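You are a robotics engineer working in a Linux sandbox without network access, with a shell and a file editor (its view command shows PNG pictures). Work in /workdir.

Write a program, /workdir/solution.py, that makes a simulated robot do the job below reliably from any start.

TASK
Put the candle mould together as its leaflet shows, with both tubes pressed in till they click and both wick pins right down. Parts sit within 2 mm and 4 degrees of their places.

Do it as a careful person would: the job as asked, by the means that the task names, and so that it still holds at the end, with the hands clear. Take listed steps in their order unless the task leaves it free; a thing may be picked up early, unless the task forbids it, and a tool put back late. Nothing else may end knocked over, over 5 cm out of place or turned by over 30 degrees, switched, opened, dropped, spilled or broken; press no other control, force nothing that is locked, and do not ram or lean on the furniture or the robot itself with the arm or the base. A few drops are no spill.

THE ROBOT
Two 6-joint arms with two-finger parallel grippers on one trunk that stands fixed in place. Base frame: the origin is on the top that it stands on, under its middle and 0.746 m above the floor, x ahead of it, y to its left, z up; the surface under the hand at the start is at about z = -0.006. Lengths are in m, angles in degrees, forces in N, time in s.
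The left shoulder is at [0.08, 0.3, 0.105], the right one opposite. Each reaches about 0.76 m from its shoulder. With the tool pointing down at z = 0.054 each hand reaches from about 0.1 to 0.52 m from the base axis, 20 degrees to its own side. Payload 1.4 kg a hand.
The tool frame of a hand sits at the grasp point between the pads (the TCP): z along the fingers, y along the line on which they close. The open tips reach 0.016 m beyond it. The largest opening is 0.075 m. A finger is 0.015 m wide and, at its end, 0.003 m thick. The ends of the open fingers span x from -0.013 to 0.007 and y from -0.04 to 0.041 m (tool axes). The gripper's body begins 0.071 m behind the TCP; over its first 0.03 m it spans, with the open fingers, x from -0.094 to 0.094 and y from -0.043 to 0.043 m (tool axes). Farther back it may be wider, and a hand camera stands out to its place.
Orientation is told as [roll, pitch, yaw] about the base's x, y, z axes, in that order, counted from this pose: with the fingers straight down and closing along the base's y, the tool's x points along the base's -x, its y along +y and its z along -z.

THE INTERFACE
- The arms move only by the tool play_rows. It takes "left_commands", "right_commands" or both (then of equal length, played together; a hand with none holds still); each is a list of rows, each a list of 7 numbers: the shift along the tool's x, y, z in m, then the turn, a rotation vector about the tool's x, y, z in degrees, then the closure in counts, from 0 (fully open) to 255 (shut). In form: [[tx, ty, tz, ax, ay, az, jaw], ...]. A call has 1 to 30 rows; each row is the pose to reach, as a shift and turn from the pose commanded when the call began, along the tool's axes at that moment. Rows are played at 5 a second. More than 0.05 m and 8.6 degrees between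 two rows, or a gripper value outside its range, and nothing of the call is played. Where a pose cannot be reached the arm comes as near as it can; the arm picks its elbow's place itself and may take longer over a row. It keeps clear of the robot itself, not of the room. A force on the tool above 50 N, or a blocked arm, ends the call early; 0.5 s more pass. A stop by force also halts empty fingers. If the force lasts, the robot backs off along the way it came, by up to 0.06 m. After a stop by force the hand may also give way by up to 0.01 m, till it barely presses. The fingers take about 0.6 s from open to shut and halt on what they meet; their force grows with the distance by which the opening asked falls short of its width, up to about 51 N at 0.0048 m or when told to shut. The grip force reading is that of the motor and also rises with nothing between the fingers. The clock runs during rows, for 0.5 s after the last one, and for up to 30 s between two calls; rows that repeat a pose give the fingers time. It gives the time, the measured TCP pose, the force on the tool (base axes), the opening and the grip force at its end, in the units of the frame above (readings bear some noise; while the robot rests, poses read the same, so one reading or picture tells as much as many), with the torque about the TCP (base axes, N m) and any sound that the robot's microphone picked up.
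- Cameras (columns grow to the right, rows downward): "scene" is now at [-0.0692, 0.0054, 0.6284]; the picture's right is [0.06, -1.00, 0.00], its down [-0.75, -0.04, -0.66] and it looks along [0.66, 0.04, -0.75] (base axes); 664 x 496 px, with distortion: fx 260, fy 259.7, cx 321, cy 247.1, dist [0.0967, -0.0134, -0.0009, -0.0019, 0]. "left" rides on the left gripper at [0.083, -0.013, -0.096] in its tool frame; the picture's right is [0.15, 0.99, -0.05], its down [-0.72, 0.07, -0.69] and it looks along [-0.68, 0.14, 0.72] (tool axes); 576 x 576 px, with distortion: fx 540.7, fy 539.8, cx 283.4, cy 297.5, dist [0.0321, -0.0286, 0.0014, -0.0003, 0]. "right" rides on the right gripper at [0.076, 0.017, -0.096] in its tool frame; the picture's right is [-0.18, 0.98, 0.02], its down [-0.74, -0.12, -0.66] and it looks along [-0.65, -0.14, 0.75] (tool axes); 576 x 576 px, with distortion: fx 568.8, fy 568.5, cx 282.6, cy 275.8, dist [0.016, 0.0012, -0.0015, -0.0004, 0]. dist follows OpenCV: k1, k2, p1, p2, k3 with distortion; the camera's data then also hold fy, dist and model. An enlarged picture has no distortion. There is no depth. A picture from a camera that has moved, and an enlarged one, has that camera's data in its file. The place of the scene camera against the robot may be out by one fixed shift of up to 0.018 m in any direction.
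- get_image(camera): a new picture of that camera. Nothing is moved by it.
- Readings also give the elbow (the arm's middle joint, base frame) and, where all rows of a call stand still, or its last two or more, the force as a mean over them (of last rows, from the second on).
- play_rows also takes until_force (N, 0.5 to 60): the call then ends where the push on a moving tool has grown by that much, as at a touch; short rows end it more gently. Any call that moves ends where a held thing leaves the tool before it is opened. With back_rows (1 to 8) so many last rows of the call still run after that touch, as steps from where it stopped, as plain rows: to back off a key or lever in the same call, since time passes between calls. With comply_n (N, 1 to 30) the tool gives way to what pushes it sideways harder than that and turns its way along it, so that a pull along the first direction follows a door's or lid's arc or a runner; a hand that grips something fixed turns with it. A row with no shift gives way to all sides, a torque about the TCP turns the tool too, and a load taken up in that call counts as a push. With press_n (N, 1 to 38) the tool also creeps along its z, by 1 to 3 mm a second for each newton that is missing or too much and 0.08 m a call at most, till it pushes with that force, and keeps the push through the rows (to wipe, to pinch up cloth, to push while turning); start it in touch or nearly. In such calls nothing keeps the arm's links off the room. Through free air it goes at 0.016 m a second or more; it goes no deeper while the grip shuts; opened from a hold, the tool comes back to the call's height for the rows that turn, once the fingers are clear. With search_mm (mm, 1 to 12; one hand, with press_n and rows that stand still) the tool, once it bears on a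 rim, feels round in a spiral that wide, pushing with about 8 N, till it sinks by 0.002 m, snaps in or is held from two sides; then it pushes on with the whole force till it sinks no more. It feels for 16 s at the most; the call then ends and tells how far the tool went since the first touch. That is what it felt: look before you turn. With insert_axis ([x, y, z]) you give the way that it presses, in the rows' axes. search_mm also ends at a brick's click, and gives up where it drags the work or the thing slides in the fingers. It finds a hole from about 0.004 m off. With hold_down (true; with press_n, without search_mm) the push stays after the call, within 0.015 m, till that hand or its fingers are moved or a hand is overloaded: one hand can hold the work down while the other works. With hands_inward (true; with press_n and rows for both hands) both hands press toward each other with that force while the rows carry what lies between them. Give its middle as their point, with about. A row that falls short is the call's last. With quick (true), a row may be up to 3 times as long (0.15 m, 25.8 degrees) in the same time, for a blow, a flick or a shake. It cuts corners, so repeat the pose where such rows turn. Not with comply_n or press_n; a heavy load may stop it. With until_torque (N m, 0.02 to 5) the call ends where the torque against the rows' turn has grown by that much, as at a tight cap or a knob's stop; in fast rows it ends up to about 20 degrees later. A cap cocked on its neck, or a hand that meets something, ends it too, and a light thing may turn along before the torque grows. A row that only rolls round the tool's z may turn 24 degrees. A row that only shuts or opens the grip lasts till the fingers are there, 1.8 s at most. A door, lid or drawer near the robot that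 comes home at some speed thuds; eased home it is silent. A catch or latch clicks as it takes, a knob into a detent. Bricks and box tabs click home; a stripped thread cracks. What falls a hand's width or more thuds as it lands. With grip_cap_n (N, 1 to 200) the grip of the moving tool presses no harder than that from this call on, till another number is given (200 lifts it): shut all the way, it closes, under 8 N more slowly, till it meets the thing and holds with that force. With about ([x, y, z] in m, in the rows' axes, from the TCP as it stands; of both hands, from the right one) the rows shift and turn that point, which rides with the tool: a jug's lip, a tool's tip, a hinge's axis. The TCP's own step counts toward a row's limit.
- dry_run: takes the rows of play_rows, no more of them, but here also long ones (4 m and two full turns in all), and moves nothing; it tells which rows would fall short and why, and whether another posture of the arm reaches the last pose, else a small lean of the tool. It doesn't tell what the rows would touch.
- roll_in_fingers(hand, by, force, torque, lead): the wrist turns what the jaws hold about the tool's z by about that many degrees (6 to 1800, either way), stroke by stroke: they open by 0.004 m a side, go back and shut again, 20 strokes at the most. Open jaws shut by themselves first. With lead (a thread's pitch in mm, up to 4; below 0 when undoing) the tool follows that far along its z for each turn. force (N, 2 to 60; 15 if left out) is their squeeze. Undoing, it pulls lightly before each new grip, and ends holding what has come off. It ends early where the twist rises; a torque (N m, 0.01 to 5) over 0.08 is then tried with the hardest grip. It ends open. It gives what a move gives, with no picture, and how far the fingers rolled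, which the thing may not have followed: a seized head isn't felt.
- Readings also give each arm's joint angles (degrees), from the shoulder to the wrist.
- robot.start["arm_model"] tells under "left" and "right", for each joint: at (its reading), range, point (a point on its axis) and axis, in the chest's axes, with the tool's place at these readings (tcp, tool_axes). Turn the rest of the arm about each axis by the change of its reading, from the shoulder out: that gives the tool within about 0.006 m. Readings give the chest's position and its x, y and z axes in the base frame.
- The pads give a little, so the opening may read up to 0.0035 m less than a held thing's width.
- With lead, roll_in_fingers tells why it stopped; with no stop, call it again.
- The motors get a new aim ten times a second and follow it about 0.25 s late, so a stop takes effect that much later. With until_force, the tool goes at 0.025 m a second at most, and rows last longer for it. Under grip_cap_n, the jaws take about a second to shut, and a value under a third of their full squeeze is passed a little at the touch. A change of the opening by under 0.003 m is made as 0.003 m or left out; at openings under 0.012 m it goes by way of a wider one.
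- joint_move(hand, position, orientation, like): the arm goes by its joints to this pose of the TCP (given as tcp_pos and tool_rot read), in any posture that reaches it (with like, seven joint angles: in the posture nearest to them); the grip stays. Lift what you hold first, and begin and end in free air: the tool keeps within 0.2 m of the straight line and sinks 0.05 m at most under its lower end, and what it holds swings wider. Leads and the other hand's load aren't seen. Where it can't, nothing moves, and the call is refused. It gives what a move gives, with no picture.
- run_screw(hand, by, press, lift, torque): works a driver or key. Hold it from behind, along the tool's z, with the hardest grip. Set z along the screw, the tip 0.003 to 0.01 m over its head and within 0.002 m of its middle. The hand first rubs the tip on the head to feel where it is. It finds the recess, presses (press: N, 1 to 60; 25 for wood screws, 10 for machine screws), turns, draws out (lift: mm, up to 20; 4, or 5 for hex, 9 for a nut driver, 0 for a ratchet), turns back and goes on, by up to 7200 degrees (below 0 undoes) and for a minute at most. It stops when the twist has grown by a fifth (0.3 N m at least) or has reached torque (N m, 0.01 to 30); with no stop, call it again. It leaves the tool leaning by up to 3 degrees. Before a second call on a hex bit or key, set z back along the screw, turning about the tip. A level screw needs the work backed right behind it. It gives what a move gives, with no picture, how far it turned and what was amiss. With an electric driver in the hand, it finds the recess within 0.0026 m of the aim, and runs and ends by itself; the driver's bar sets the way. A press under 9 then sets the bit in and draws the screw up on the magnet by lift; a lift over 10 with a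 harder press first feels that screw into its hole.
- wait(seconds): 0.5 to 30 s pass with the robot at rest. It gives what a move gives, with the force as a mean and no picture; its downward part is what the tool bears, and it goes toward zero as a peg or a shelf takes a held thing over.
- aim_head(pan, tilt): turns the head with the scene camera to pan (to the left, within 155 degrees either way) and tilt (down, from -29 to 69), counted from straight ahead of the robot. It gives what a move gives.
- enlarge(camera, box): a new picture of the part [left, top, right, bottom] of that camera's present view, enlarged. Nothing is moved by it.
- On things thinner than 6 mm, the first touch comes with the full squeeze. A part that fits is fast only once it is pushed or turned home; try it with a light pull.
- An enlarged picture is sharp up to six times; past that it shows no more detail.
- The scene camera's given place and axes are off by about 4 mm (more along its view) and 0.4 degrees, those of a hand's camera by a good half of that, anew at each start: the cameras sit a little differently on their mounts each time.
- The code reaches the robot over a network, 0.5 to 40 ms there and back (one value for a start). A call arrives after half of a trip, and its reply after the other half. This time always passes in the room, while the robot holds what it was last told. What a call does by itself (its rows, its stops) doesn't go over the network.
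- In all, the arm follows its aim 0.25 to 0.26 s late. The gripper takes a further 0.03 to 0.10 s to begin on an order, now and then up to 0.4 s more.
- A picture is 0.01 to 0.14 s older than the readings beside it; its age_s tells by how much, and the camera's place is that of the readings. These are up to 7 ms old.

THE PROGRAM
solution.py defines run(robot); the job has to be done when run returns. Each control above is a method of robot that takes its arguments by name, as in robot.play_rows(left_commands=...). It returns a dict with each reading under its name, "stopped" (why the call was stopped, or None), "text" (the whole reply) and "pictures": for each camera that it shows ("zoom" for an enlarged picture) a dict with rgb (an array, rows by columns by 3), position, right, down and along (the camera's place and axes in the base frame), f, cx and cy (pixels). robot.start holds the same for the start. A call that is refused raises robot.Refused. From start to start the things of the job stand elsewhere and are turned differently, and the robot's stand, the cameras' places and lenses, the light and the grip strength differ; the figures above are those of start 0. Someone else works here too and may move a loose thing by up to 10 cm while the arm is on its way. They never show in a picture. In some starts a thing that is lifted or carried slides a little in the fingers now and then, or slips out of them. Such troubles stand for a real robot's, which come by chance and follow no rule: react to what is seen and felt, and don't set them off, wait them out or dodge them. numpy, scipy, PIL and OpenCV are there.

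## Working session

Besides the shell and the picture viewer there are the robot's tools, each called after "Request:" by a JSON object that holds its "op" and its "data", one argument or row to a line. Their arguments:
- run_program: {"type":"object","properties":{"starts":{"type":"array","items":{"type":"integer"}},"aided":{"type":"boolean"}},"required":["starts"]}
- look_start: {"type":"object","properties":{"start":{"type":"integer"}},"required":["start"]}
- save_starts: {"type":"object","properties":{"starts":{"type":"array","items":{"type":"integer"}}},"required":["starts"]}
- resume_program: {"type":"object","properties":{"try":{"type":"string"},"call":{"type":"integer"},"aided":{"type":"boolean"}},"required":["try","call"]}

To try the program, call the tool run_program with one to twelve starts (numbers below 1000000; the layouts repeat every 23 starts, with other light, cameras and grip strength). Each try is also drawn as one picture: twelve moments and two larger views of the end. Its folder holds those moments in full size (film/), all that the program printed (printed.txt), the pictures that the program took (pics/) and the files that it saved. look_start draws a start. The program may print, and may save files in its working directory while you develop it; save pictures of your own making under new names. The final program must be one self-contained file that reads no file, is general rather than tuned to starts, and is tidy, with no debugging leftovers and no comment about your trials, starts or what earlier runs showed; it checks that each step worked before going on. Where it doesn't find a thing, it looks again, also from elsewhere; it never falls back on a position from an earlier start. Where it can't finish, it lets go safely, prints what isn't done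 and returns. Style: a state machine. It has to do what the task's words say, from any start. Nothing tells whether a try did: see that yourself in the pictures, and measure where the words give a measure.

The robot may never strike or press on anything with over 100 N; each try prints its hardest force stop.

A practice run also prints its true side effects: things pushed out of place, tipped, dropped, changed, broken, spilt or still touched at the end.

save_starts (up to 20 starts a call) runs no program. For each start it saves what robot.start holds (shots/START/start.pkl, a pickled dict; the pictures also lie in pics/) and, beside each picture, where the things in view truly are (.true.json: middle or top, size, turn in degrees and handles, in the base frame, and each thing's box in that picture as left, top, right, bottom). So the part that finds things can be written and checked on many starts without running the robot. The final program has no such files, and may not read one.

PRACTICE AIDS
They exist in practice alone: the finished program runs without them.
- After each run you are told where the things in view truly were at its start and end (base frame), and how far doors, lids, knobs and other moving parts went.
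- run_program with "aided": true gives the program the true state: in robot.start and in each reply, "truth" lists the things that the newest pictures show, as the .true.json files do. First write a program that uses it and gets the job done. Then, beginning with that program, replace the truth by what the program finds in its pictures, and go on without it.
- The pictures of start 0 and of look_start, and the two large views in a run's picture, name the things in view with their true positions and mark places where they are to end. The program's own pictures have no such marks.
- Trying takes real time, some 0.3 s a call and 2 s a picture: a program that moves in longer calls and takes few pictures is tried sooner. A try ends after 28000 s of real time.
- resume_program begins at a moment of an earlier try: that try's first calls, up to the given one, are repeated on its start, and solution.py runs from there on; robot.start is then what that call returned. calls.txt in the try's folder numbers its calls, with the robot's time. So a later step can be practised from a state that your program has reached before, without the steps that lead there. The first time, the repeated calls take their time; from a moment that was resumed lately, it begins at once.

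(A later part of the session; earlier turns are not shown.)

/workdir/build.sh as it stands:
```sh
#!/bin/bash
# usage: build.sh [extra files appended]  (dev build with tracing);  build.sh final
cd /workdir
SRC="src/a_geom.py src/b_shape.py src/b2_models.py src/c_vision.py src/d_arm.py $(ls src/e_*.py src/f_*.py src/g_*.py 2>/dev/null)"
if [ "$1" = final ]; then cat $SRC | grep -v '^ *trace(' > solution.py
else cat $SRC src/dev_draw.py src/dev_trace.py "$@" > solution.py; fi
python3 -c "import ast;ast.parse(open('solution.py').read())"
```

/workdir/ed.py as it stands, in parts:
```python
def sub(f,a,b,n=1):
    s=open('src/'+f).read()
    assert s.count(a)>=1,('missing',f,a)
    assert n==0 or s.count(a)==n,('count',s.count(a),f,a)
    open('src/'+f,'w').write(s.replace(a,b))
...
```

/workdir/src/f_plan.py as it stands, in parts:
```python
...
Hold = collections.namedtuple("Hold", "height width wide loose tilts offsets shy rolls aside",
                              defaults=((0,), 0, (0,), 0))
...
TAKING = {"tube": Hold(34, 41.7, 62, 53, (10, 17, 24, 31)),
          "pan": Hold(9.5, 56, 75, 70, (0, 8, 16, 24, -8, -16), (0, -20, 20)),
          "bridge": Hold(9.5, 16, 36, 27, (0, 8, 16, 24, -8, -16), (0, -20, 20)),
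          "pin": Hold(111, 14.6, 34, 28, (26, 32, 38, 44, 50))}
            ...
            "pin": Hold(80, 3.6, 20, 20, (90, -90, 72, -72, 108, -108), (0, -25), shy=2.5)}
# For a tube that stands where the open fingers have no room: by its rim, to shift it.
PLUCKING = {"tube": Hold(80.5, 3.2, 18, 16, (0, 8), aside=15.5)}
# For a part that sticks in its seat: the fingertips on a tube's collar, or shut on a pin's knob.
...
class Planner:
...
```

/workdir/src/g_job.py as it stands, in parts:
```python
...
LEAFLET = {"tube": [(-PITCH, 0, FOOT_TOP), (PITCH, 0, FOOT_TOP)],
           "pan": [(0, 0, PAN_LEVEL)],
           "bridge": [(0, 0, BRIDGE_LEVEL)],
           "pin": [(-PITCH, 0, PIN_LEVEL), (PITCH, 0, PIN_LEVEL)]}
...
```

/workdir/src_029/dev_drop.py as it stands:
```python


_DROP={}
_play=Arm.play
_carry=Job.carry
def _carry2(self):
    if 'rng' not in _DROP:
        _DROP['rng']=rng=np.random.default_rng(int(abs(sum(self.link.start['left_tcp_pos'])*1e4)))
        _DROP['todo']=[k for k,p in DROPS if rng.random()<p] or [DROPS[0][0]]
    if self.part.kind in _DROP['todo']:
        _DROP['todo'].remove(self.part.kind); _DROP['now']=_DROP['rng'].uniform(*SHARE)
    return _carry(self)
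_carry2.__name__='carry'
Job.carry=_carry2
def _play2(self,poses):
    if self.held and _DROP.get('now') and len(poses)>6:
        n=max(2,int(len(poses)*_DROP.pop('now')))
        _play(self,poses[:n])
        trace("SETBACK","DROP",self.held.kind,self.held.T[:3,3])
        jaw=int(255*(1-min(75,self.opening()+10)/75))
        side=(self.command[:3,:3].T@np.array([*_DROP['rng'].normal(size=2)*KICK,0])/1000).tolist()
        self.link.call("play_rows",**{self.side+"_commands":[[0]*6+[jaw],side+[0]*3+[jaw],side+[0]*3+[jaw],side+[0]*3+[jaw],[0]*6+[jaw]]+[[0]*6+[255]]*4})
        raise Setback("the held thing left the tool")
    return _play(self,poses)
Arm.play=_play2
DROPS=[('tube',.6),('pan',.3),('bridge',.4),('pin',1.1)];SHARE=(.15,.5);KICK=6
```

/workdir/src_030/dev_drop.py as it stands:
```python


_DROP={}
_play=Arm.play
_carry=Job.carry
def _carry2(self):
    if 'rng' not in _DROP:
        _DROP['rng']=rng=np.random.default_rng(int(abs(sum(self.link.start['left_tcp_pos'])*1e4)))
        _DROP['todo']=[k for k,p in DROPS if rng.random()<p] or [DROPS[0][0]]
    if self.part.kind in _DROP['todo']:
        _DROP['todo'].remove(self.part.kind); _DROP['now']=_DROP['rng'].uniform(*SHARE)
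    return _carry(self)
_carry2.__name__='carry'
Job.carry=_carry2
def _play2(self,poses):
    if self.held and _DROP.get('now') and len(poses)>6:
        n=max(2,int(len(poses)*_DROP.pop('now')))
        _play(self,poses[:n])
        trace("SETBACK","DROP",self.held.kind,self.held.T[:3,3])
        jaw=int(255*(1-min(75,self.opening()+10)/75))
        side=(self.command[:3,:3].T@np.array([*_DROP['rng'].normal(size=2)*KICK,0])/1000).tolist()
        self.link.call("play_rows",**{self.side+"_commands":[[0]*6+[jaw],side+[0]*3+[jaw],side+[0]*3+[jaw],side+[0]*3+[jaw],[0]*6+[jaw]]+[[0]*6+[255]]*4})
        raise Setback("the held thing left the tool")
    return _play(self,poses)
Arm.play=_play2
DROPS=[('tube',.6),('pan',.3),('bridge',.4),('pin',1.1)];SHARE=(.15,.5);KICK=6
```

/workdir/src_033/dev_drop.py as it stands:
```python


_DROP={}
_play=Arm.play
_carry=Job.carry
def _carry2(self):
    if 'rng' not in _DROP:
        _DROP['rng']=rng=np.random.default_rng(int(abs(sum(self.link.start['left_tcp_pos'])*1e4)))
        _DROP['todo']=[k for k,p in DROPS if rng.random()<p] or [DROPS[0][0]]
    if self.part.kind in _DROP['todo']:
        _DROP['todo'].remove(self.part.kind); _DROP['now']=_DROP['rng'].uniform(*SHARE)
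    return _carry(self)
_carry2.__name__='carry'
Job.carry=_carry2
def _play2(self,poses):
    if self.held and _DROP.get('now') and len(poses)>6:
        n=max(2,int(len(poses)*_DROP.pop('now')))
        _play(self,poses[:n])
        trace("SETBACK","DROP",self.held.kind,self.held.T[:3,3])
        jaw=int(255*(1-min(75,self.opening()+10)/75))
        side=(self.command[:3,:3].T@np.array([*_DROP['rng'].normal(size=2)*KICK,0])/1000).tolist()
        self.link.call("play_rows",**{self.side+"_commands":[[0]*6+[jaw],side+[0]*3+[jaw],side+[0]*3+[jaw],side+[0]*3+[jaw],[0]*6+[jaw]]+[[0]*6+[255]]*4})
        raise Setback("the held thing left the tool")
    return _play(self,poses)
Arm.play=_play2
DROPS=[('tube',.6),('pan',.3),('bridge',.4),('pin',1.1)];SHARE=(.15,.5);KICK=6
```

```bash
cd /workdir && cat src/a_geom.py src/b_shape.py src/d_arm.py
```

```text
"""Puts the candle mould together: two tubes, the pan, the bridge and two wick pins.

The parts are found by fitting models of their edges to the cameras' pictures. The arms are
calibrated against those parts, and each part is steered into its seat by sight: the head, the
working hand and the free hand all watch it. The state machine is the class Job, at the end.
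"""

import collections
import contextlib
import copy
import functools
import itertools

import cv2
import numpy as np
from scipy.spatial import ConvexHull
from scipy.spatial.transform import Rotation

X, Y, Z = np.eye(3)
FINGERS_DOWN = np.diag([-1.0, 1.0, -1.0])
LOOKING_AHEAD = np.column_stack([Y, Z, X])      # of a hand's camera, which hangs upside down


# --------------------------------------------------------------------------
# Poses: 4 x 4 matrices, in millimetres; angles in degrees
# --------------------------------------------------------------------------

def unit(v):
    v = np.asarray(v, float)
    return v / (np.linalg.norm(v, axis=-1, keepdims=True) + 1e-12)


def length(v):
    return float(np.linalg.norm(v))


def turn(vector):
    """The rotation matrix of a rotation vector."""
    return cv2.Rodrigues(np.radians(np.asarray(vector, float)))[0]


def turn_of(R):
    """The rotation vector of a rotation matrix."""
    return Rotation.from_matrix(R[:3, :3]).as_rotvec(degrees=True)


def pose(R=np.eye(3), p=(0, 0, 0)):
    T = np.eye(4)
    T[:3, :3], T[:3, 3] = R, p
    return T


def inverse(T):
    return pose(T[:3, :3].T, -T[:3, :3].T @ T[:3, 3])


def apply(T, points):
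    return np.asarray(points, float) @ T[:3, :3].T + T[:3, 3]


def shifted(T, shift):
    return pose(T[:3, :3], T[:3, 3] + shift)


def scaled(T, size):
    return pose(T[:3, :3], T[:3, 3] * size)


def turned(T, vector, about=None):
    """T turned by a rotation vector about a point (its own origin if none is given)."""
    about = T[:3, 3] if about is None else about
    R = turn(vector)
    return pose(R, about - R @ about) @ T


def blend(A, B, share):
    """The pose that lies this share of the way from A to B."""
    return shifted(turned(A, share * turn_of(B @ inverse(A))), share * (B[:3, 3] - A[:3, 3]))


def apart(A, B):
    """The distance and the angle between two poses."""
    return length(A[:3, 3] - B[:3, 3]), length(turn_of(A @ inverse(B)))


def swing(a, b):
    """The least rotation vector that takes direction a to direction b."""
    axis = np.cross(a, b)
    return unit(axis) * np.degrees(np.arctan2(length(axis), np.dot(a, b)))


def bearing(v):
    return float(np.degrees(np.arctan2(v[1], v[0])))


def heading(angle):
    return turn(Z * angle)[:, 0]


def flat(v):
    return np.asarray(v, float) * (1, 1, 0)


def slant(T):
    """How far a pose's z axis is from upright."""
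    return length(swing(T[:3, 2], Z)) if T[2, 2] > -0.9999 else 180.0


# --------------------------------------------------------------------------
# Models of the parts: edges to look for, solids that hide and obstruct
# --------------------------------------------------------------------------

def box_solid(low, high, rounding=0.0):
    middle = (np.array(low) + high) / 2
    half = (np.array(high) - low) / 2 - rounding

    def distance(p):
        d = np.abs(p - middle) - half
        return np.linalg.norm(np.maximum(d, 0), axis=-1) + np.minimum(d.max(-1), 0) - rounding
    return distance


def rod_solid(x, radius, z0, z1, rounding=0.0):
    def distance(p):
        a = np.hypot(p[..., 0] - x, p[..., 1]) - radius + rounding
        b = np.abs(p[..., 2] - (z0 + z1) / 2) - (z1 - z0) / 2 + rounding
        outside = np.hypot(np.maximum(a, 0), np.maximum(b, 0))
        return outside + np.minimum(np.maximum(a, b), 0) - rounding
    return distance


def hull_solid(corners):
    faces = np.unique(ConvexHull(np.reshape(corners, (-1, 3))).equations.round(6), axis=0)
    return lambda p: (p @ faces[:, :3].T + faces[:, 3]).max(-1)


class Shape:
    """Each edge sample is a row: point, tangent, and the signed radius of a rounded edge,
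    whose outline lies that far from the point, square to the line of sight.
    The spot is a point that shows the part's colour: ranges of hue, saturation and value."""

    SPACING = 3.0

    def __init__(self, low, high, spot=None, colour=None):
        self.low, self.high = np.array(low, float), np.array(high, float)
        self.spot, self.colour = spot, colour
        self.edges = np.zeros((0, 7))
        self.solids, self.hollows = [], []

    def add(self, points, tangents, rounding):
        for radius in {rounding, -rounding}:
            rows = np.column_stack([points, tangents, np.full(len(points), radius)])
            self.edges = np.vstack([self.edges, rows])

    def line(self, a, b, rounding=0.0, spacing=SPACING):
        a, b = np.array(a, float), np.array(b, float)
        n = max(1, round(length(b - a) / spacing))
        shares = (np.arange(n)[:, None] + 0.5) / n
        self.add(a + shares * (b - a), np.tile(unit(b - a), (n, 1)), rounding)

    def path(self, *corners):
        for a, b in zip(corners, corners[1:]):
            self.line(a, b, spacing=2.0)

    def circle(self, x, z, radius, rounding=0.0, n=36):
        out = np.array([heading(a) for a in np.arange(n) * 360 / n])
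        self.add(out * radius + (x, 0, z), np.cross(Z, out), rounding)

    def box(self, low, high, rounding=0.0):
        self.solids.append(box_solid(low, high, rounding))
        corners = itertools.product(*zip(np.add(low, rounding), np.subtract(high, rounding)))
        for a, b in itertools.combinations(corners, 2):
            if np.count_nonzero(np.subtract(a, b)) == 1:
                self.line(a, b, rounding)

    def rod(self, x, radius, z0, z1, rounding=0.0, spacing=SPACING):
        self.solids.append(rod_solid(x, radius, z0, z1, rounding))
        self.line((x, 0, z0 + rounding), (x, 0, z1 - rounding), radius, spacing)

    def balls(self):
        """Centres and radii of balls that fill out its edges."""
        centres, radii = self.edges[::3, :3], np.abs(self.edges[::3, 6])
        return centres, np.clip(-self.distance(centres), 0, radii)

    def distance(self, p):
        d = np.min([solid(p) for solid in self.solids], axis=0)
        for hollow in self.hollows:
            d = np.maximum(d, -hollow(p))
        return d


# --------------------------------------------------------------------------
# The robot
# --------------------------------------------------------------------------

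class Setback(Exception):
    """A step did not go as planned; the job takes stock and tries again."""


class Link:
    """Calls the robot and keeps its newest readings."""

    def __init__(self, robot):
        self.robot, self.start = robot, robot.start
        self.reading = robot.start
        self.clicks = 0

    def call(self, control, **arguments):
        try:
            reply = getattr(self.robot, control)(**arguments)
        except self.robot.Refused as refusal:
            raise Setback(f"{control} was refused: {refusal}") from refusal
        if "left_tcp_pos" in reply:
            self.reading = reply
            self.clicks += any(sound in str(reply.get("heard")) for sound in ("click", "snap"))
        return reply

    def view(self, camera, carrier, mount, points=None, margin=0.0):
        """A new picture; enlarged to show these points and a margin (mm) round them."""
        if points is None:
            return View(self.call("get_image", camera=camera)["pictures"][camera], carrier, mount)
        lens = self.start["pictures"][camera]
        extent = np.array(lens["rgb"].shape[1::-1])
        p = apply(inverse(carrier.T @ mount), points)
        depth = np.maximum(p[:, 2:], 20)
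        slopes = p[:, :2] / depth
        r2 = np.minimum((slopes ** 2).sum(1, keepdims=True), 2)
        k1, k2 = lens.get("dist", (0, 0))[:2]
        pixels = slopes * (1 + k1 * r2 + k2 * r2 ** 2) * lens["f"] + (lens["cx"], lens["cy"])
        span = np.ptp(pixels, axis=0) + 2 * margin * lens["f"] / depth.mean()
        half = extent / 2 * np.clip((span / extent).max(), 1 / 6, 1)
        middle = np.clip((pixels.min(0) + pixels.max(0)) / 2, half, extent - half)
        box = np.rint([*(middle - half), *(middle + half)]).astype(int).tolist()
        reply = self.call("enlarge", camera=camera, box=box)
        return View(reply["pictures"]["zoom"], carrier, mount)


class Arm:
    """One arm. Its poses are true poses in the room: the joint readings are corrected by
    offsets, and the base by a shift, which are learnt from the hand camera's pictures."""

    JOINTS = [0, 1, 3, 4, 5, 6]
    STIFFNESS = np.array([80, 80, 80, 10, 10, 10])          # N m per radian
    TRAIL = np.array([0.15, 0.5, 0.28, 0.22, 0.22, 0.3])    # by friction, behind the command
    SLIP = np.array([0.12, 0.2, 0.2, 0.2, 0.2, 0.2])        # the least step of a joint
    WIDEST = 75.0

    def __init__(self, link, side):
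        self.link, self.side = link, side
        model = {key: np.array(value, float)
                 for key, value in link.start["arm_model"][side].items()}
        chest = pose(np.transpose(link.start["chest axes"]),
                     np.multiply(link.start["chest position"], 1000))
        self.home, self.limits = model["at"][self.JOINTS], model["range"][self.JOINTS]
        self.pivots = apply(chest, model["point"][self.JOINTS] * 1000)
        self.axes = unit(model["axis"][self.JOINTS] @ chest[:3, :3].T)
        tool_axes = Rotation.from_matrix(model["tool_axes"].T).as_matrix()
        self.home_tool = chest @ pose(tool_axes, model["tcp"] * 1000)
        self.mount = inverse(self.read_pose()) @ camera_pose(link.start["pictures"][side])
        self.offsets, self.shift = np.zeros(6), np.zeros(3)
        self.sag = np.zeros(6)      # of the joints, against their commands, in the present posture
        self.command, self.jaw, self.held = self.read_pose(), 0, None

    def find_mount(self, picture):
        """Corrects the camera's place on the hand by where it sees the fingers."""
        camera = Body("camera", self.mount)
        fingers = Body("fingers", np.eye(4), fingers_shape(self.opening()))
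        fit = Fit([(View(picture, camera, np.eye(4)), fingers)], {camera: (2.5, 0.25)})
        if fit.acquire(7, zoom=0.04, count=3) > 0.5:
            self.mount = camera.T

    # Readings

    def read(self, name):
        return np.array(self.link.reading[f"{self.side}_{name}"], float)

    def read_pose(self):
        R = Rotation.from_euler("xyz", self.read("tool_rot"), degrees=True).as_matrix()
        return pose(R @ FINGERS_DOWN, self.read("tcp_pos") * 1000)

    def opening(self):
        return float(self.read("width")) * 1000

    def joints(self):
        return self.solve(self.read_pose(), self.read("joint angles")[self.JOINTS])[0]

    def lead(self):
        """How far each joint's aim is ahead of it."""
        q = self.joints()
        return self.solve(self.command, q)[0] + self.sag - q

    # Kinematics

    def links(self, q):
        """How each link has moved from its place at the start."""
        moves = [np.eye(4)]
        for axis, pivot, angle in zip(self.axes, self.pivots, q - self.home):
            R = turn(axis * angle)
            moves.append(moves[-1] @ pose(R, pivot - R @ pivot))
        return np.array(moves[1:])

    def forward(self, q):
        """The tool's pose as it would be read, and its shift and turn per degree of each joint."""
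        links = self.links(q)
        T = links[-1] @ self.home_tool
        axes = np.einsum("nij,nj->ni", links[:, :3, :3], self.axes)
        pivots = np.einsum("nij,nj->ni", links[:, :3, :3], self.pivots) + links[:, :3, 3]
        return T, np.hstack([np.radians(np.cross(axes, T[:3, 3] - pivots)), axes]).T

    def solve(self, goal, q):
        for _ in range(15):
            T, J = self.forward(q)
            error = np.concatenate([goal[:3, 3] - T[:3, 3], turn_of(goal @ inverse(T))])
            if length(error) < 0.01:
                return q, True
            step = np.linalg.solve(J.T @ J + 1e-4 * np.eye(6), J.T @ error)
            q = q + step * min(1, 30 / np.abs(step).max())
        return q, False

    def tool(self, q=None):
        q = self.joints() if q is None else q
        return shifted(self.forward(q + self.offsets)[0], self.shift)

    def leverage(self, q, point):
        """The shift and turn, per degree of each joint, of a point that rides with the tool."""
        J = self.forward(q + self.offsets)[1]
        J[:3] += np.radians(np.cross(J[3:].T, point - self.tool(q)[:3, 3])).T
        return J

    def outward(self, point):
        return unit(flat(point - self.pivots[0] - self.shift))

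    def radius(self, T):
        return length(flat(T[:3, 3] - self.pivots[0] - self.shift))

    def posture(self, T):
        """The joint readings for a tool pose, and how far they stay from their limits."""
        q = self.home + (self.axes[0, 2] * bearing(self.outward(T[:3, 3])), 0, 20, 0, 0, 0)
        q, solved = self.solve(shifted(T, -self.shift), q)
        q = q - self.offsets
        room = np.minimum(q - self.limits[:, 0], self.limits[:, 1] - q).min()
        return q, room if solved else -90.0

    def leaning(self, T, about=None):
        """The posture for a tool pose, with the fingers leant outward as far as it needs."""
        axis = np.cross(self.outward(T[:3, 3]), Z)
        lean = 0.0
        while lean < 50:
            q, room = self.posture(turned(T, axis * lean, about))
            if room > 1:
                return q
            lean += min(1.2 - 0.6 * room, 8)
        return None

    def reaching(self, T, about=None):
        q = self.leaning(T, about)
        if q is None:
            raise Setback(f"a pose is out of the {self.side} arm's reach")
        return q

    def hand(self, T, opening=None):
        opening = round(self.opening() if opening is None else opening)
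        return Body(f"{self.side} hand", T, cached_hand(opening, tuple(self.mount[:3, 3].round())))

    def bodies(self, q=None, opening=None):
        """Hand, wrist and forearm."""
        q = self.joints() if q is None else q
        links = [shifted(T, self.shift) for T in self.links(q + self.offsets)]
        forearm = turn(swing(X, self.pivots[3] - self.pivots[2]))
        return [self.hand(links[5] @ self.home_tool, opening),
                Body("wrist", links[3] @ pose(p=self.pivots[4]), WRIST),
                Body("forearm", links[2] @ pose(forearm, self.pivots[2]), FOREARM)]

    def pedestal(self):
        return Body("pedestal", pose(p=flat(self.pivots[0] + self.shift)), PEDESTAL)

    def parked(self):
        aside = 40 * np.sign(self.pivots[0, 1])
        place = flat(self.pivots[0]) + self.shift + heading(aside) * 240 + Z * 270
        return self.posture(pose(aimed(aside, 30), place))[0]

    def viewpoints(self, target, distances):
        """Tool poses in which the camera has a point in view, clear of the fingers."""
        lens = self.mount @ pose(turn(swing(Z, (0, -0.2, 1))))
        for azimuth, dip, distance, roll in itertools.product(
                range(0, 360, 15), (10, 23, 36, 49), distances, range(-50, 51, 25)):
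            R = turn(Z * azimuth) @ turn(Y * dip) @ LOOKING_AHEAD @ turn(Z * roll)
            T = pose(R, target - R[:, 2] * distance) @ inverse(lens)
            if T[2, 3] > 100 and 190 < self.radius(T) < 540 and self.radius(T @ lens) > 115:
                yield T

    def view(self, points=None, margin=0.0):
        return self.link.view(self.side, self.hand(self.tool()), self.mount, points, margin)

    # Motion

    def play(self, poses):
        """Commands these poses of the tool, one in each row."""
        steps = [inverse(self.command) @ T for T in poses]
        rows = [[*map(float, T[:3, 3] / 1000), *map(float, turn_of(T)), self.jaw] for T in steps]
        before = self.tool()
        reply = self.link.call("play_rows", **{f"{self.side}_commands": rows})
        stopped = reply["stopped"] or "out of reach" * ("out of reach" in reply["text"])
        self.command = self.read_pose() if stopped else poses[-1]
        if self.held:
            self.held.T = self.tool() @ inverse(before) @ self.held.T
        if stopped:
            raise Setback(f"the {self.side} arm was stopped: {stopped}")

    def aim_at(self, aims):
        for i in range(0, len(aims), 30):
            self.play([self.forward(q - self.sag)[0] for q in aims[i:i + 30]])

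    def shift_aim(self, aim, rows):
        """Changes the joints' aims evenly to these."""
        self.aim_at(np.linspace(self.joints() + self.lead(), aim, rows + 1)[1:])

    def follow(self, postures, stride):
        """Goes through these postures in rows of at most stride mm."""
        track = [self.joints()]
        for goal in postures:
            start = track[-1]
            poses = [self.forward(start + s * (goal - start))[0] for s in np.linspace(0, 1, 9)]
            shift, angle = 8 * np.max([apart(a, b) for a, b in zip(poses, poses[1:])], axis=0)
            n = int(1.3 * max(shift / stride, angle / min(6, stride / 2))) + 1
            shares = np.arange(1, n + 1) / n
            shares -= 0.3 * np.sin(2 * np.pi * shares) / (2 * np.pi)
            track += [start + s * (goal - start) for s in shares]
        track[-1:] = [track[-2] + s * (track[-1] - track[-2]) for s in (0.6, 0.88, 1)]
        self.aim_at(track[1:] + self.TRAIL * np.tanh(np.diff(track, axis=0) / 0.015))

    def fly(self, postures):
        """Goes through postures in free air, and learns how far the joints sag in the last."""
        self.sag = np.zeros(6)
        self.follow(postures, 22 if self.held else 35)
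        self.sag = self.lead().clip(-2 * self.TRAIL, 2 * self.TRAIL) - self.lead()

    def glide(self, *goals, stride=8.0):
        """Moves the tool along straight lines."""
        poses = [self.tool()]
        for goal in goals:
            shift, angle = apart(poses[-1], goal)
            n = int(1.4 * max(shift, 3 * angle) / stride) + 1
            poses += [blend(poses[-1], goal, (i + 1) / n) for i in range(n)]
        self.follow([self.reaching(T) for T in poses[1:]], stride)

    def nudge(self, goal, point, weights):
        """Takes the tool a little nearer to a pose, by just those joints whose slip will do more
        good than harm. The weights are for the shift of a point (in the tool's axes) and for
        the turn. Tells whether there was anything to gain."""
        q, T = self.joints(), self.tool()
        error = weights * np.append(apply(goal - T, point), turn_of(goal @ inverse(T)))
        A = weights[:, None] * self.leverage(q, apply(T, point))

        def outcome(used):
            step = used * np.linalg.lstsq(A * used, error, rcond=1e-3)[0]
            step = np.sign(step) * np.maximum(np.abs(step), self.SLIP)
            return np.hypot(length(A @ step - error), length(A * used * 0.5 * self.SLIP)), step

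        step = min(map(outcome, itertools.product((0, 1), repeat=6)), key=lambda o: o[0])[1]
        trace("      nudge", error / weights, step, self.lead())
        if step.any():
            way, lead = np.sign(step), self.lead()
            needed = np.abs(step) + self.TRAIL
            wanted = way * np.clip(way * lead + self.SLIP / 2, needed, needed + 2 * self.TRAIL)
            self.shift_aim(q + np.where(way, wanted, lead / 2), 3)
        return step.any()

    def push(self, q, point, force):
        """Aims as far beyond a posture as makes the soft joints press on a point with a force."""
        torques = force @ np.degrees(self.leverage(q, point)[:3]) / 1000
        trail = self.TRAIL * np.tanh((q - self.joints()) / 0.5)
        self.shift_aim(q + trail + np.degrees(torques / self.STIFFNESS), 5)

    def ease_off(self):
        """Takes the strain out of the joints, which leaves a held part where it is."""
        place = self.held and self.held.T
        for _ in range(3):
            if (np.abs(self.lead()) > self.TRAIL).any():
                self.shift_aim(self.joints(), 5)
        if self.held:
            self.held.T = place

    def open_to(self, opening):
        self.held = None
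        self.jaw = int(np.clip(round(255 * (1 - opening / self.WIDEST)), 0, 255))
        self.play([self.command] * 3)


WRIST = block_of((-75, -40, -38), (56, 40, 110))
FOREARM = block_of((0, -35, -35), (240, 35, 45))
PEDESTAL = block_of((-55, -55, -50), (55, 55, 170), 50)
MAST = Body("mast", np.eye(4), block_of((-120, -60, 0), (30, 60, 680)))


@functools.lru_cache(maxsize=None)
def cached_hand(opening, camera):
    return hand_shape(opening, np.array(camera))


def aimed(azimuth, tilt, spin=0.0):
    """A tool orientation: fingers tilted from straight down toward an azimuth, then spun."""
    return turn(Z * azimuth) @ turn(-Y * tilt) @ FINGERS_DOWN @ turn(Z * spin)
```

```bash
cd /workdir && cat sim.py near.py src/dev_drop.py; cat ed.py
```

```text
# offline kinematic harness: python3 sim.py FIRST LAST [seed]  (seed>0: one part moved <=10cm)
exec(open('dev.py').read().split('if __name__')[0])
NAMES={'candle mould foot':'foot','copper pouring pan':'pan','wooden wick bridge':'bridge','wick pin':'pin','tin mould tube':'tube','wick pin block':'block'}
LOG=[];VERB=int(os.environ.get('V',0))
def trace(*a,**k):
    LOG.append(a)
    if VERB and not str(a[0]).startswith(' '): print(*a)
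def world(n):
    th={}
    for c in('scene','left','right'):
        for t in json.load(open(f'shots/{n}/pics/000_{c}.true.json'))['things']: th[t['name'],tuple(t['centre'])]=t
    th=list(th.values());foot=[t for t in th if t['name']=='candle mould foot'][0]
    z0=foot['foot_top_z'][0]*1000;size=max(foot['size'])*1000/150
    parts=[];leaf=[];clutter=[]
    for t in th:
        c=np.array(t['centre'])*1000;s=np.array(t['size'])*1000;k=NAMES.get(t['name']);yaw=t['yaw']
        c[2]=t['foot_top_z'][0]*1000-z0
        if k:
            if s[1]>s[0]+5:yaw+=90
            parts.append(Body(k,pose(turn(Z*yaw),c),SHAPES[k],size,ON_TABLE))
        elif 'leaflet' in t['name']:
            if s[0]>s[1]:yaw+=90
            if np.cos(np.radians(yaw))<0:yaw+=180
            b=Body('leaflet',pose(turn(Z*yaw),c-heading(yaw)*90),leaflet_shape(max(s[:2])+10))
            (leaf if abs(c[1])<520 else clutter).append(b)
        else: clutter.append(Body(t['name'],pose(turn(Z*yaw),c),block_of((-s[0]/2,-s[1]/2,0),(s[0]/2,s[1]/2,s[2]))))
    return parts,leaf,clutter,z0
class Fake:
    class Refused(Exception):pass
    def __init__(s,n): s.start=pickle.load(open(f'shots/{n}/start.pkl','rb'));s.r={k:v for k,v in s.start.items() if k!='pictures'};s.rows=0;s.worst={}
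    def bind(s,job,clutter):
        s.job=job;s.clutter=clutter;s.cmd={a.side:a.read_pose() for a in job.arms};s.q={a.side:a.joints() for a in job.arms}
    def play_rows(s,**k):
        for arm in s.job.arms:
            rows=k.get(arm.side+'_commands');d=arm.side
            if not rows:continue
            assert len(rows)<=30
            base=s.cmd[d];text='';inhand=inverse(arm.tool())@arm.held.T if arm.held else None
            for i,row in enumerate(rows):
                T=base@pose(turn(row[3:6]),np.array(row[:3])*1000);a=apart(T,s.cmd[d])
                if a[0]>50 or a[1]>8.6: raise s.Refused('row too long %s'%(a,))
                q,ok=arm.solve(T,s.q[d]);s.cmd[d]=T;s.rows+=1
                if not ok or (q<arm.limits[:,0]-.5).any() or (q>arm.limits[:,1]+.5).any():text='out of reach';q=q.clip(*arm.limits.T)
                e=q-s.q[d];s.q[d]=s.q[d]+np.sign(e)*np.maximum(np.abs(e)-arm.TRAIL,0)
                if np.abs(e).max()>1 and i%2:
                    B=arm.bodies(s.q[d])+([arm.held.at(arm.tool(s.q[d])@inhand)] if arm.held else [])
                    for o in s.clutter+s.job.bench.leaflets+s.job.planner.other(arm).bodies():
                        g=min(b.gap(o) for b in B)
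                        if g<s.worst.get(o.kind,(15,))[0]:s.worst[o.kind]=(round(g),STATE[0])
            w=75*(1-rows[-1][6]/255)
            if s.job.hold and w<1:w=s.job.hold.width*s.job.part.size
            T=arm.forward(s.q[d])[0];s.r=dict(s.r)
            s.r.update({d+'_tcp_pos':T[:3,3]/1000,d+'_tool_rot':Rotation.from_matrix(T[:3,:3]@FINGERS_DOWN).as_euler('xyz',degrees=True),d+'_joint angles':np.insert(s.q[d],2,0),d+'_width':w/1000,'text':text,'stopped':None})
        return s.r
STATE=[''];Job.PATIENCE=3
def simulate(n,seed=0):
    LOG.clear();parts,leaf,clutter,z0=world(n);rng=np.random.default_rng([n,seed]);note=''
    robot=Fake(n);job=Job(robot);robot.bind(job,clutter);b=job.bench
    for a in job.arms:a.find_mount=lambda p:None
    if seed:
        p=rng.choice([p for p in parts if p.kind!='pin']);group=[p]+[q for q in parts if p.kind=='block' and q.kind=='pin' and q.gap(p)<0];T0=[g.T for g in group]
        for _ in range(200):
            d=heading(rng.uniform(0,360))*rng.uniform(40,100);a=rng.uniform(-20,20)
            for g,T in zip(group,T0):g.T=shifted(turned(T,Z*a,T0[0][:3,3]),d)
            if p.T[0,3]>140 and all(p.gap(o)>8 and length(p.middle()-o.middle())>30 for o in parts+leaf+clutter if o not in group):break
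        else:
            for g,T in zip(group,T0):g.T=T
        note='%s->(%d,%d)'%(p.kind,*p.T[:2,3])
    def resurvey():
        p=job.part
        if p and p not in b.parts:
            m=flat(p.middle());o=[r.T for f in (standing,fallen)[p.kind=='pin':1+(p.kind in LYING)] for r in rests(p.kind,p.size,f)]
            if p.kind in ROUND:T=min(o,key=lambda T:length(T[:3,2]-p.T[:3,2]))
            else:T=min([L for T in o for L in likenesses(p.kind,T)],key=lambda T:apart(T,p.T)[1])
            p.T=shifted(T,m-flat(p.at(T).middle()));b.parts.append(p)
    def first_look():
        b.head=Body('head',pose(p=(-66,20,620-z0)));b.leaflets=leaf;b.parts=list(parts)
        b.boards=[Body('board',c.T,block_of(c.shape.low,flat(c.shape.high)+Z*65)) for c in clutter if c.kind=='peg board']
        for a in job.arms:a.shift=np.array([0,0,-z0]);a.offsets=rng.normal(size=6)*(.5,.5,.5,2,2,2)
    b.first_look=first_look;b.survey=resurvey;b.track=lambda *a,**k:True;b.confirm=lambda *a,**k:True;b.glance=lambda:None;b.doubt=lambda p:None;b.spots=[flat(p.middle()) for p in parts if p.kind!='foot']
    def sight(part,*a,**k):
        if part is job.arm.held and not hasattr(part,'slid'):
            part.slid=1;T=job.arm.tool();part.T=turned(part.T,T[:3,1]*rng.normal()*(2.5 if part.kind=='pin' else 1.5),apply(T,PINCH))
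        return 0.0
    job.sight=sight
    def calibrate():
        for arm in job.arms:
            for q in job.planner.tour(arm,4):job.planner.travel(arm,q,margin=45)
            job.planner.travel(arm,arm.parked(),margin=45)
        return job.choose
    def press():
        job.arm.glide(job.over_seat(0));job.clicked.append(job.part);return job.release
    rel=job.release
    def release():
        job.part.T=job.home(job.part,job.place);job.arm.held=None;return rel()
    job.calibrate=calibrate if os.environ.get('TOUR') else job.choose;job.press=press;job.release=release
    globals()['JOB']=job
    t=time.time();import io,contextlib
    with contextlib.redirect_stdout(sys.stdout if VERB else io.StringIO()): job.run()
    o=[]
    for l in LOG:
        if l[0]=='chosen':o.append('%s%s c%.1f t%d'%(l[1][:2]+l[1][-1]*(l[1][-1] in'!_'),l[2][0].upper(),l[3],l[4]))
        if l[0]=='SETBACK':
            x='[%s]'%str(l[1])[4:30];o.append('[]' if x in o else x)
        if l[0]=='post' and l[1] is None:o.append('NOPOST')
        if l[0]=='rest':o.append('[rest %d]'%l[3])
    ok=not job.undone()
    print(n,seed,note,'ok' if ok else 'FAIL','%ds'%(time.time()-t),robot.rows,robot.worst or '',*(o if not ok or any(x[0] in'[N' for x in o) or os.environ.get('ALL') else []),flush=True)
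_tr=trace
def trace(*a,**k):
    if a[0]=='==':STATE[0]=a[1]+(':'+JOB.part.kind if 'JOB' in globals() and JOB.part else '')
    _tr(*a,**k)
if __name__=='__main__':
    from multiprocessing import Pool
    a=[int(x) for x in sys.argv[1:]];seeds=range(a[2],a[-1]+1) if len(a)>2 else [0]
    jobs=[(n,s) for s in seeds for n in range(a[0],a[1]+1)]
    if len(jobs)==1:simulate(*jobs[0])
    else:
        with Pool(2) as p:p.starmap(simulate,jobs,1)
# python3 near.py KIND LAYOUT x,y[,yaw] ...   : part of KIND moved to these places
exec(open('sim.py').read().split("\nif __name__")[0])
_world=world
def one(kind,n,xy):
    def w(n):
        r=_world(n);P=[p for p in r[0] if p.kind==kind];p=min(P,key=lambda p:length(p.T[:2,3]-xy[:2]))
        group=[p]+[q for q in r[0] if kind=='block' and q.kind=='pin'];d=np.append(xy[:2]-p.T[:2,3],0);c=p.T[:3,3].copy()
        for g in group:g.T=shifted(turned(g.T,Z*(xy[2] if len(xy)>2 else 0),c),d)
        return r
    globals()['world']=w
    import io
    s=io.StringIO()
    with contextlib.redirect_stdout(s): simulate(n)
    print(xy,s.getvalue().strip()[:230],flush=True)
if __name__=='__main__':
    from multiprocessing import Pool
    os.environ['ALL']='1'
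    kind=sys.argv[1]
    if kind in('tube','pan'):
        for k in list(LEAFLET)[list(LEAFLET).index(kind)+1:]: del LEAFLET[k]
    with Pool(2) as p:p.starmap(one,[(kind,int(sys.argv[2]),np.array(eval(a),float)) for a in sys.argv[3:]],1)


_DROP={}
_aim=Arm.aim_at
_carry=Job.carry
def _carry2(self):
    if 'rng' not in _DROP:
        _DROP['rng']=rng=np.random.default_rng(int(abs(sum(self.link.start['left_tcp_pos'])*1e4))+int(self.link.start['pictures']['scene']['rgb'][::50,::50].sum())*0+SEED)
        _DROP['todo']=[k for k,p in DROPS if rng.random()<p] or [DROPS[0][0]]
    if self.part.kind in _DROP['todo'] and self.hold in TAKING.values():
        _DROP['todo'].remove(self.part.kind); _DROP['now']=_DROP['rng'].uniform(*SHARE); self.setbacks=0
    return _carry(self)
_carry2.__name__='carry'
Job.carry=_carry2
def _aim2(self,aims):
    if self.held and _DROP.get('now') and len(aims)>6:
        n=max(2,int(len(aims)*_DROP.pop('now')))
        _aim(self,aims[:n])
        trace("SETBACK","DROP",self.held.kind,self.held.T[:3,3].round())
        jaw=int(255*(1-min(75,self.opening()+14)/75))
        side=(self.command[:3,:3].T@np.array([*_DROP['rng'].normal(size=2)*KICK,0])/1000).tolist()
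        self.link.call("play_rows",**{self.side+"_commands":[[0]*6+[jaw],side+[0]*3+[jaw],side+[0]*3+[jaw],side+[0]*3+[jaw],[0]*6+[jaw]]+[[0]*6+[255]]*4})
        raise Setback("left")
    return _aim(self,aims)
Arm.aim_at=_aim2
Job.PATIENCE=7
DROPS=[('pan',1.1),('pan',.6),('bridge',1.1),('bridge',.6),('pin',1.1)];SHARE=(.15,.85);KICK=3;SEED=0
def sub(f,a,b,n=1):
    s=open('src/'+f).read()
    assert s.count(a)>=1,('missing',f,a)
    assert n==0 or s.count(a)==n,('count',s.count(a),f,a)
    open('src/'+f,'w').write(s.replace(a,b))
def between(f,a,b,new):
    s=open('src/'+f).read();i=s.index(a);j=s.index(b,i+1) if b else len(s)
    open('src/'+f,'w').write(s[:i]+new+s[j:])
```

```bash
cd /workdir && cat src/dev_pluck.py; cat summ.py; cat slips.sh; sed -n 1,60p src/dev_trace.py
```

```text
_carry=Job.carry
def _carry2(self):
    if self.hold is TAKING['tube']: return self.give_up
    return _carry(self)
_carry2.__name__='carry'
Job.carry=_carry2
KIT['tube']=1
_init=Bench.__init__
def _init2(self,*a):
    _init(self,*a); self.spots+=[np.array([428.,157,0]),np.array([231.,294,0])]
Bench.__init__=_init2
import sys,glob,re
for d in sorted(glob.glob(f'runs/{sys.argv[1]}*'),key=lambda d:int(d.split('start')[1])):
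    L=open(d+'/trace.txt').read().split('\n')[:-1];o=[];n=0
    for l in L:
        w=l.split()
        if w[2]=='chosen':o.append('\n   %s %s c%s t%d'%(w[3],w[4][0],w[5],float(w[6])));n=0
        elif w[2]=='track':n+=1
        elif w[2]=='RESULT':o.append('=> %s n%d'%('/'.join(w[4:7]),n))
        elif w[2]=='SETBACK':o.append('[#%s %s]'%(w[0],' '.join(w[3:])[:70]))
        elif w[2]=='!!' and 'heard: None' not in l:o.append('<%s>'%l.split('heard: ')[1])
        elif w[2]=='FINAL':o.append('\n   '+' '.join(w[2:]))
    s=' '.join(o)
    if len(sys.argv)<3 and '[#' not in s:s=re.sub(r'\n +',' | ',s).replace('<snap> ','').replace('=> ','')
    print(d[5:],L[-1].split()[:2],s)
for f in $(grep -l "!! .*held thing left" runs/$1*/trace.txt); do d=$(dirname $f); echo "== $d"; grep -n "!! .*held thing" $f | while IFS=: read n rest; do head -$n $f | grep "chosen" | tail -1 | cut -c1-50 | tr '\n' ' '; head -$n $f | grep "==" | tail -1| tr '\n' ' ';  echo "$rest" | cut -c25-45| tr '\n' ' '; c=$(echo $rest | cut -d' ' -f1); g=$(head -$n $f | grep gripped | tail -1 | awk '{print $1}'); echo; for x in $g $c; do grep -A20 "^#$x " $d/texts.txt | grep -E "^t:|tcp_pos" | head -3| tr '\n' ' '; echo; done; k=$(head -$n $f | grep chosen | tail -1 | awk '{print $4}' | tr -d '_!'); tail -n +$n $f | sed '/== choose/q' | grep "confirm $k\|thud" | awk '$5>0.5' | cut -c1-80; done; done


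import pickle, time
np.set_printoptions(precision=2, suppress=True, linewidth=200, legacy='1.25')
_N=[0,time.time(),None]
def _fmt(a):
    if isinstance(a,(float,np.floating)): return '%.2f'%a
    if isinstance(a,(list,tuple)): return '['+' '.join(_fmt(x) for x in a)+']'
    return str(a)
def trace(*args,views=(),bodies=(),others=()):
    tag=''
    if views:
        _N[0]+=1; tag=' <%03d>'%_N[0]
        pickle.dump((_N[0],[(v.n,_pack(v.carrier),v.mount) for v in views],[_pack(b) for b in bodies],[_pack(b) for b in others if b not in bodies]),open('states.pkl','ab'))
        0 and sheet([draw(v,bodies,others) for v in views],'t%03d.jpg'%_N[0],min(3,len(views)),640,560)
    open('trace.txt','a').write('%4d %4.0f '%(_N[2].n if _N[2] else 0,time.time()-_N[1])+' '.join(_fmt(a) for a in args)+tag+'\n')
_call=Link.call
def _traced(self,control,**k):
    _N[2]=self; self.n=getattr(self,'n',0)+1
    r=_call(self,control,**k)
    if r.get('truth'): self.truth=r['truth']
    if control in('get_image','enlarge'): self.pics=getattr(self,'pics',0)+1
    if r.get('stopped') or r.get('heard'): trace('  !!',control,r.get('stopped'),'heard:',r.get('heard'))
    open('texts.txt','a').write('#%d %s %s\n%s\n'%(self.n,control,{a:b for a,b in k.items() if 'commands' not in a},r['text']))
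    if control not in('get_image','enlarge'): pickle.dump((self.n,control,k,{a:b for a,b in r.items() if a not in('pictures','text','truth')}),open('log.pkl','ab'))
    return r
Link.call=_traced

def _pack(b): return (b.kind,b.T,b.size,getattr(b.shape,'key',None))
_view=Link.view
def _numbered(self,*a,**k):
    v=_view(self,*a,**k); v.n=self.pics; return v
Link.view=_numbered
_hand=hand_shape
def hand_shape(o,c):
    s=_hand(o,c); s.key=(o,tuple(c)); return s
```

```bash
cd /workdir && python3 - <<'E'
from ed import *
sub('f_plan.py','''# For a tube that stands where the open fingers have no room: by its rim, to shift it.
PLUCKING = {"tube": Hold(80.5, 3.2, 18, 16, (0, 8), aside=15.5)}''','''# For a part that stands where the open fingers have no room: by its rim.
PLUCKING = {"tube": Hold(80.5, 3.2, 18, 16, (0, 8), aside=15.5),
            "pan": Hold(13.5, 3.2, 20, 16, (0, 8, 16, -8), (0, -20, 20), aside=26.5)}''')
E
./build.sh && (time OMP_NUM_THREADS=1 python3 sim.py 0 17)
```

```text
1 0  ok 56s 1491 
0 0  ok 62s 1439 
3 0  ok 56s 1487 
2 0  ok 70s 1514 
4 0  ok 53s 1447 
5 0  ok 59s 1485 
6 0  ok 55s 1487 
7 0  ok 52s 1382 
8 0  ok 51s 1440 
9 0  ok 51s 1460 
10 0  ok 48s 1494 
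11 0  ok 48s 1446 
12 0  ok 55s 1462 
13 0  ok 54s 1446 
14 0  ok 60s 1438 
15 0  ok 56s 1473 
16 0  ok 54s 1416 
17 0  ok 55s 1468 
real	8m25.525s
user	16m32.686s
sys	0m1.004s
```

```bash
cd /workdir && cat > src/dev_rim.py <<'E'


_plans=Planner.plans
def _plans2(self,part,hold,placing):
    if hold is TAKING['pan'] and not getattr(self,'rimmed',0): return []
    if hold is PLUCKING['pan']: self.rimmed=1
    return _plans(self,part,hold,placing)
Planner.plans=_plans2
del LEAFLET['pin'], LEAFLET['bridge']
E
./build.sh src/dev_rim.py
```

```text
(no output)
```

Request:
{"op": "run_program", "data": {
  "starts": [4,10]
}}

```text
start 4: the program ran to its end; ended at 390 s after 245 calls; force stops 0; side effects: none; picture: runs/036_start4/film.png
truly, at the start (base frame, m): candle mould foot middle [0.339, 0.05, 0.01], turned -75.0 degrees; copper pouring pan middle [0.471, 0.198, 0.008], turned -92.0 degrees; wooden wick bridge middle [0.212, -0.085, 0.006], turned -12.0 degrees; wick pin middle [0.447, -0.014, 0.066], turned -103.0 degrees; wick pin middle [0.436, -0.066, 0.066], turned -103.0 degrees; tin mould tube middle [0.227, 0.136, 0.04], turned -125.0 degrees; tin mould tube middle [0.35, 0.306, 0.04], turned -83.0 degrees; blue steel anchor middle [0.39, -0.33, 0.032], turned -100.0 degrees; escape wheel middle [0.406, -0.244, 0.032], turned -100.0 degrees; small wheel middle [0.309, -0.317, 0.032], turned -100.0 degrees; minute wheel middle [0.324, -0.228, 0.032], turned -100.0 degrees; peg board middle [0.305, -0.271, 0.011], turned -100.0 degrees; great wheel middle [0.224, -0.257, 0.032], turned -100.0 degrees; clock back plate middle [0.305, -0.473, 0.052], turned -101.0 degrees; clockwork leaflet middle [0.53, -0.518, 0.124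], turned -100.0 degrees; wick pin block middle [0.444, -0.038, 0.018], turned -13.0 degrees
truly, at the end (base frame, m): candle mould foot middle [0.339, 0.05, 0.01], turned -75.0 degrees; copper pouring pan middle [0.339, 0.05, 0.102], turned 105.0 degrees; wooden wick bridge middle [0.212, -0.085, 0.006], turned -12.0 degrees; wick pin middle [0.447, -0.014, 0.066], turned -103.0 degrees; wick pin middle [0.436, -0.066, 0.066], turned -103.0 degrees; tin mould tube middle [0.348, 0.015, 0.054], turned -127.0 degrees; tin mould tube middle [0.33, 0.084, 0.054], turned -99.0 degrees; clock back plate middle [0.305, -0.473, 0.052], turned -101.0 degrees; small wheel middle [0.309, -0.317, 0.032], turned -100.0 degrees; blue steel anchor middle [0.39, -0.33, 0.032], turned -100.0 degrees; great wheel middle [0.224, -0.257, 0.032], turned -100.0 degrees; peg board middle [0.305, -0.271, 0.011], turned -100.0 degrees; minute wheel middle [0.324, -0.228, 0.032], turned -100.0 degrees; clock dial middle [0.303, -0.657, 0.002], turned -127.0 degrees; clockwork leaflet middle [0.53, -0.518, 0.124], turned -100.0 degrees; escape wheel middle [0.406, -0.244, 0.032], turned -100.0 degrees
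The candle mould is put together.

start 10: the program ran to its end; ended at 410 s after 264 calls; force stops 0; side effects: none; picture: runs/036_start10/film.png
truly, at the start (base frame, m): candle mould foot middle [0.25, 0.136, 0.007], turned -87.0 degrees; copper pouring pan middle [0.419, 0.243, 0.005], turned -75.0 degrees; wooden wick bridge middle [0.3, -0.054, 0.002], turned 2.0 degrees; wick pin middle [0.426, 0.12, 0.063], turned -103.0 degrees; wick pin middle [0.414, 0.068, 0.063], turned -103.0 degrees; tin mould tube middle [0.227, 0.267, 0.036], turned -91.0 degrees; tin mould tube middle [0.305, 0.297, 0.036], turned -56.0 degrees; blue steel anchor middle [0.389, -0.295, 0.029], turned -96.0 degrees; escape wheel middle [0.398, -0.2, 0.032], turned -96.0 degrees; small wheel middle [0.298, -0.288, 0.032], turned -96.0 degrees; minute wheel middle [0.308, -0.189, 0.032], turned -96.0 degrees; peg board middle [0.29, -0.237, 0.009], turned -96.0 degrees; clockwork leaflet middle [0.532, -0.468, 0.131], turned -96.0 degrees; wick pin block middle [0.42, 0.096, 0.014], turned -13.0 degrees; great wheel middle [0.2, -0.228, 0.032], turned -96.0 degrees; clock back plate middle [0.237, -0.438, 0.048], turned -93.0 degrees
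truly, at the end (base frame, m): candle mould foot middle [0.25, 0.136, 0.007], turned -87.0 degrees; copper pouring pan middle [0.25, 0.135, 0.098], turned -87.0 degrees; wooden wick bridge middle [0.3, -0.054, 0.002], turned 2.0 degrees; wick pin middle [0.426, 0.12, 0.063], turned -103.0 degrees; wick pin middle [0.414, 0.068, 0.063], turned -103.0 degrees; tin mould tube middle [0.252, 0.1, 0.051], turned -147.0 degrees; tin mould tube middle [0.248, 0.172, 0.051], turned -74.0 degrees; clock back plate middle [0.237, -0.438, 0.048], turned -93.0 degrees; small wheel middle [0.298, -0.288, 0.032], turned -96.0 degrees; blue steel anchor middle [0.389, -0.295, 0.029], turned -96.0 degrees; clock dial middle [0.297, -0.634, -0.001], turned -88.0 degrees; clockwork leaflet middle [0.532, -0.468, 0.131], turned -96.0 degrees; great wheel middle [0.2, -0.228, 0.032], turned -96.0 degrees; peg board middle [0.29, -0.237, 0.009], turned -96.0 degrees; minute wheel middle [0.308, -0.189, 0.032], turned -96.0 degrees; escape wheel middle [0.398, -0.2, 0.032], turned -96.0 degrees
Setback in grasp: the left hand doesn't see the pan
The candle mould is put together.
```

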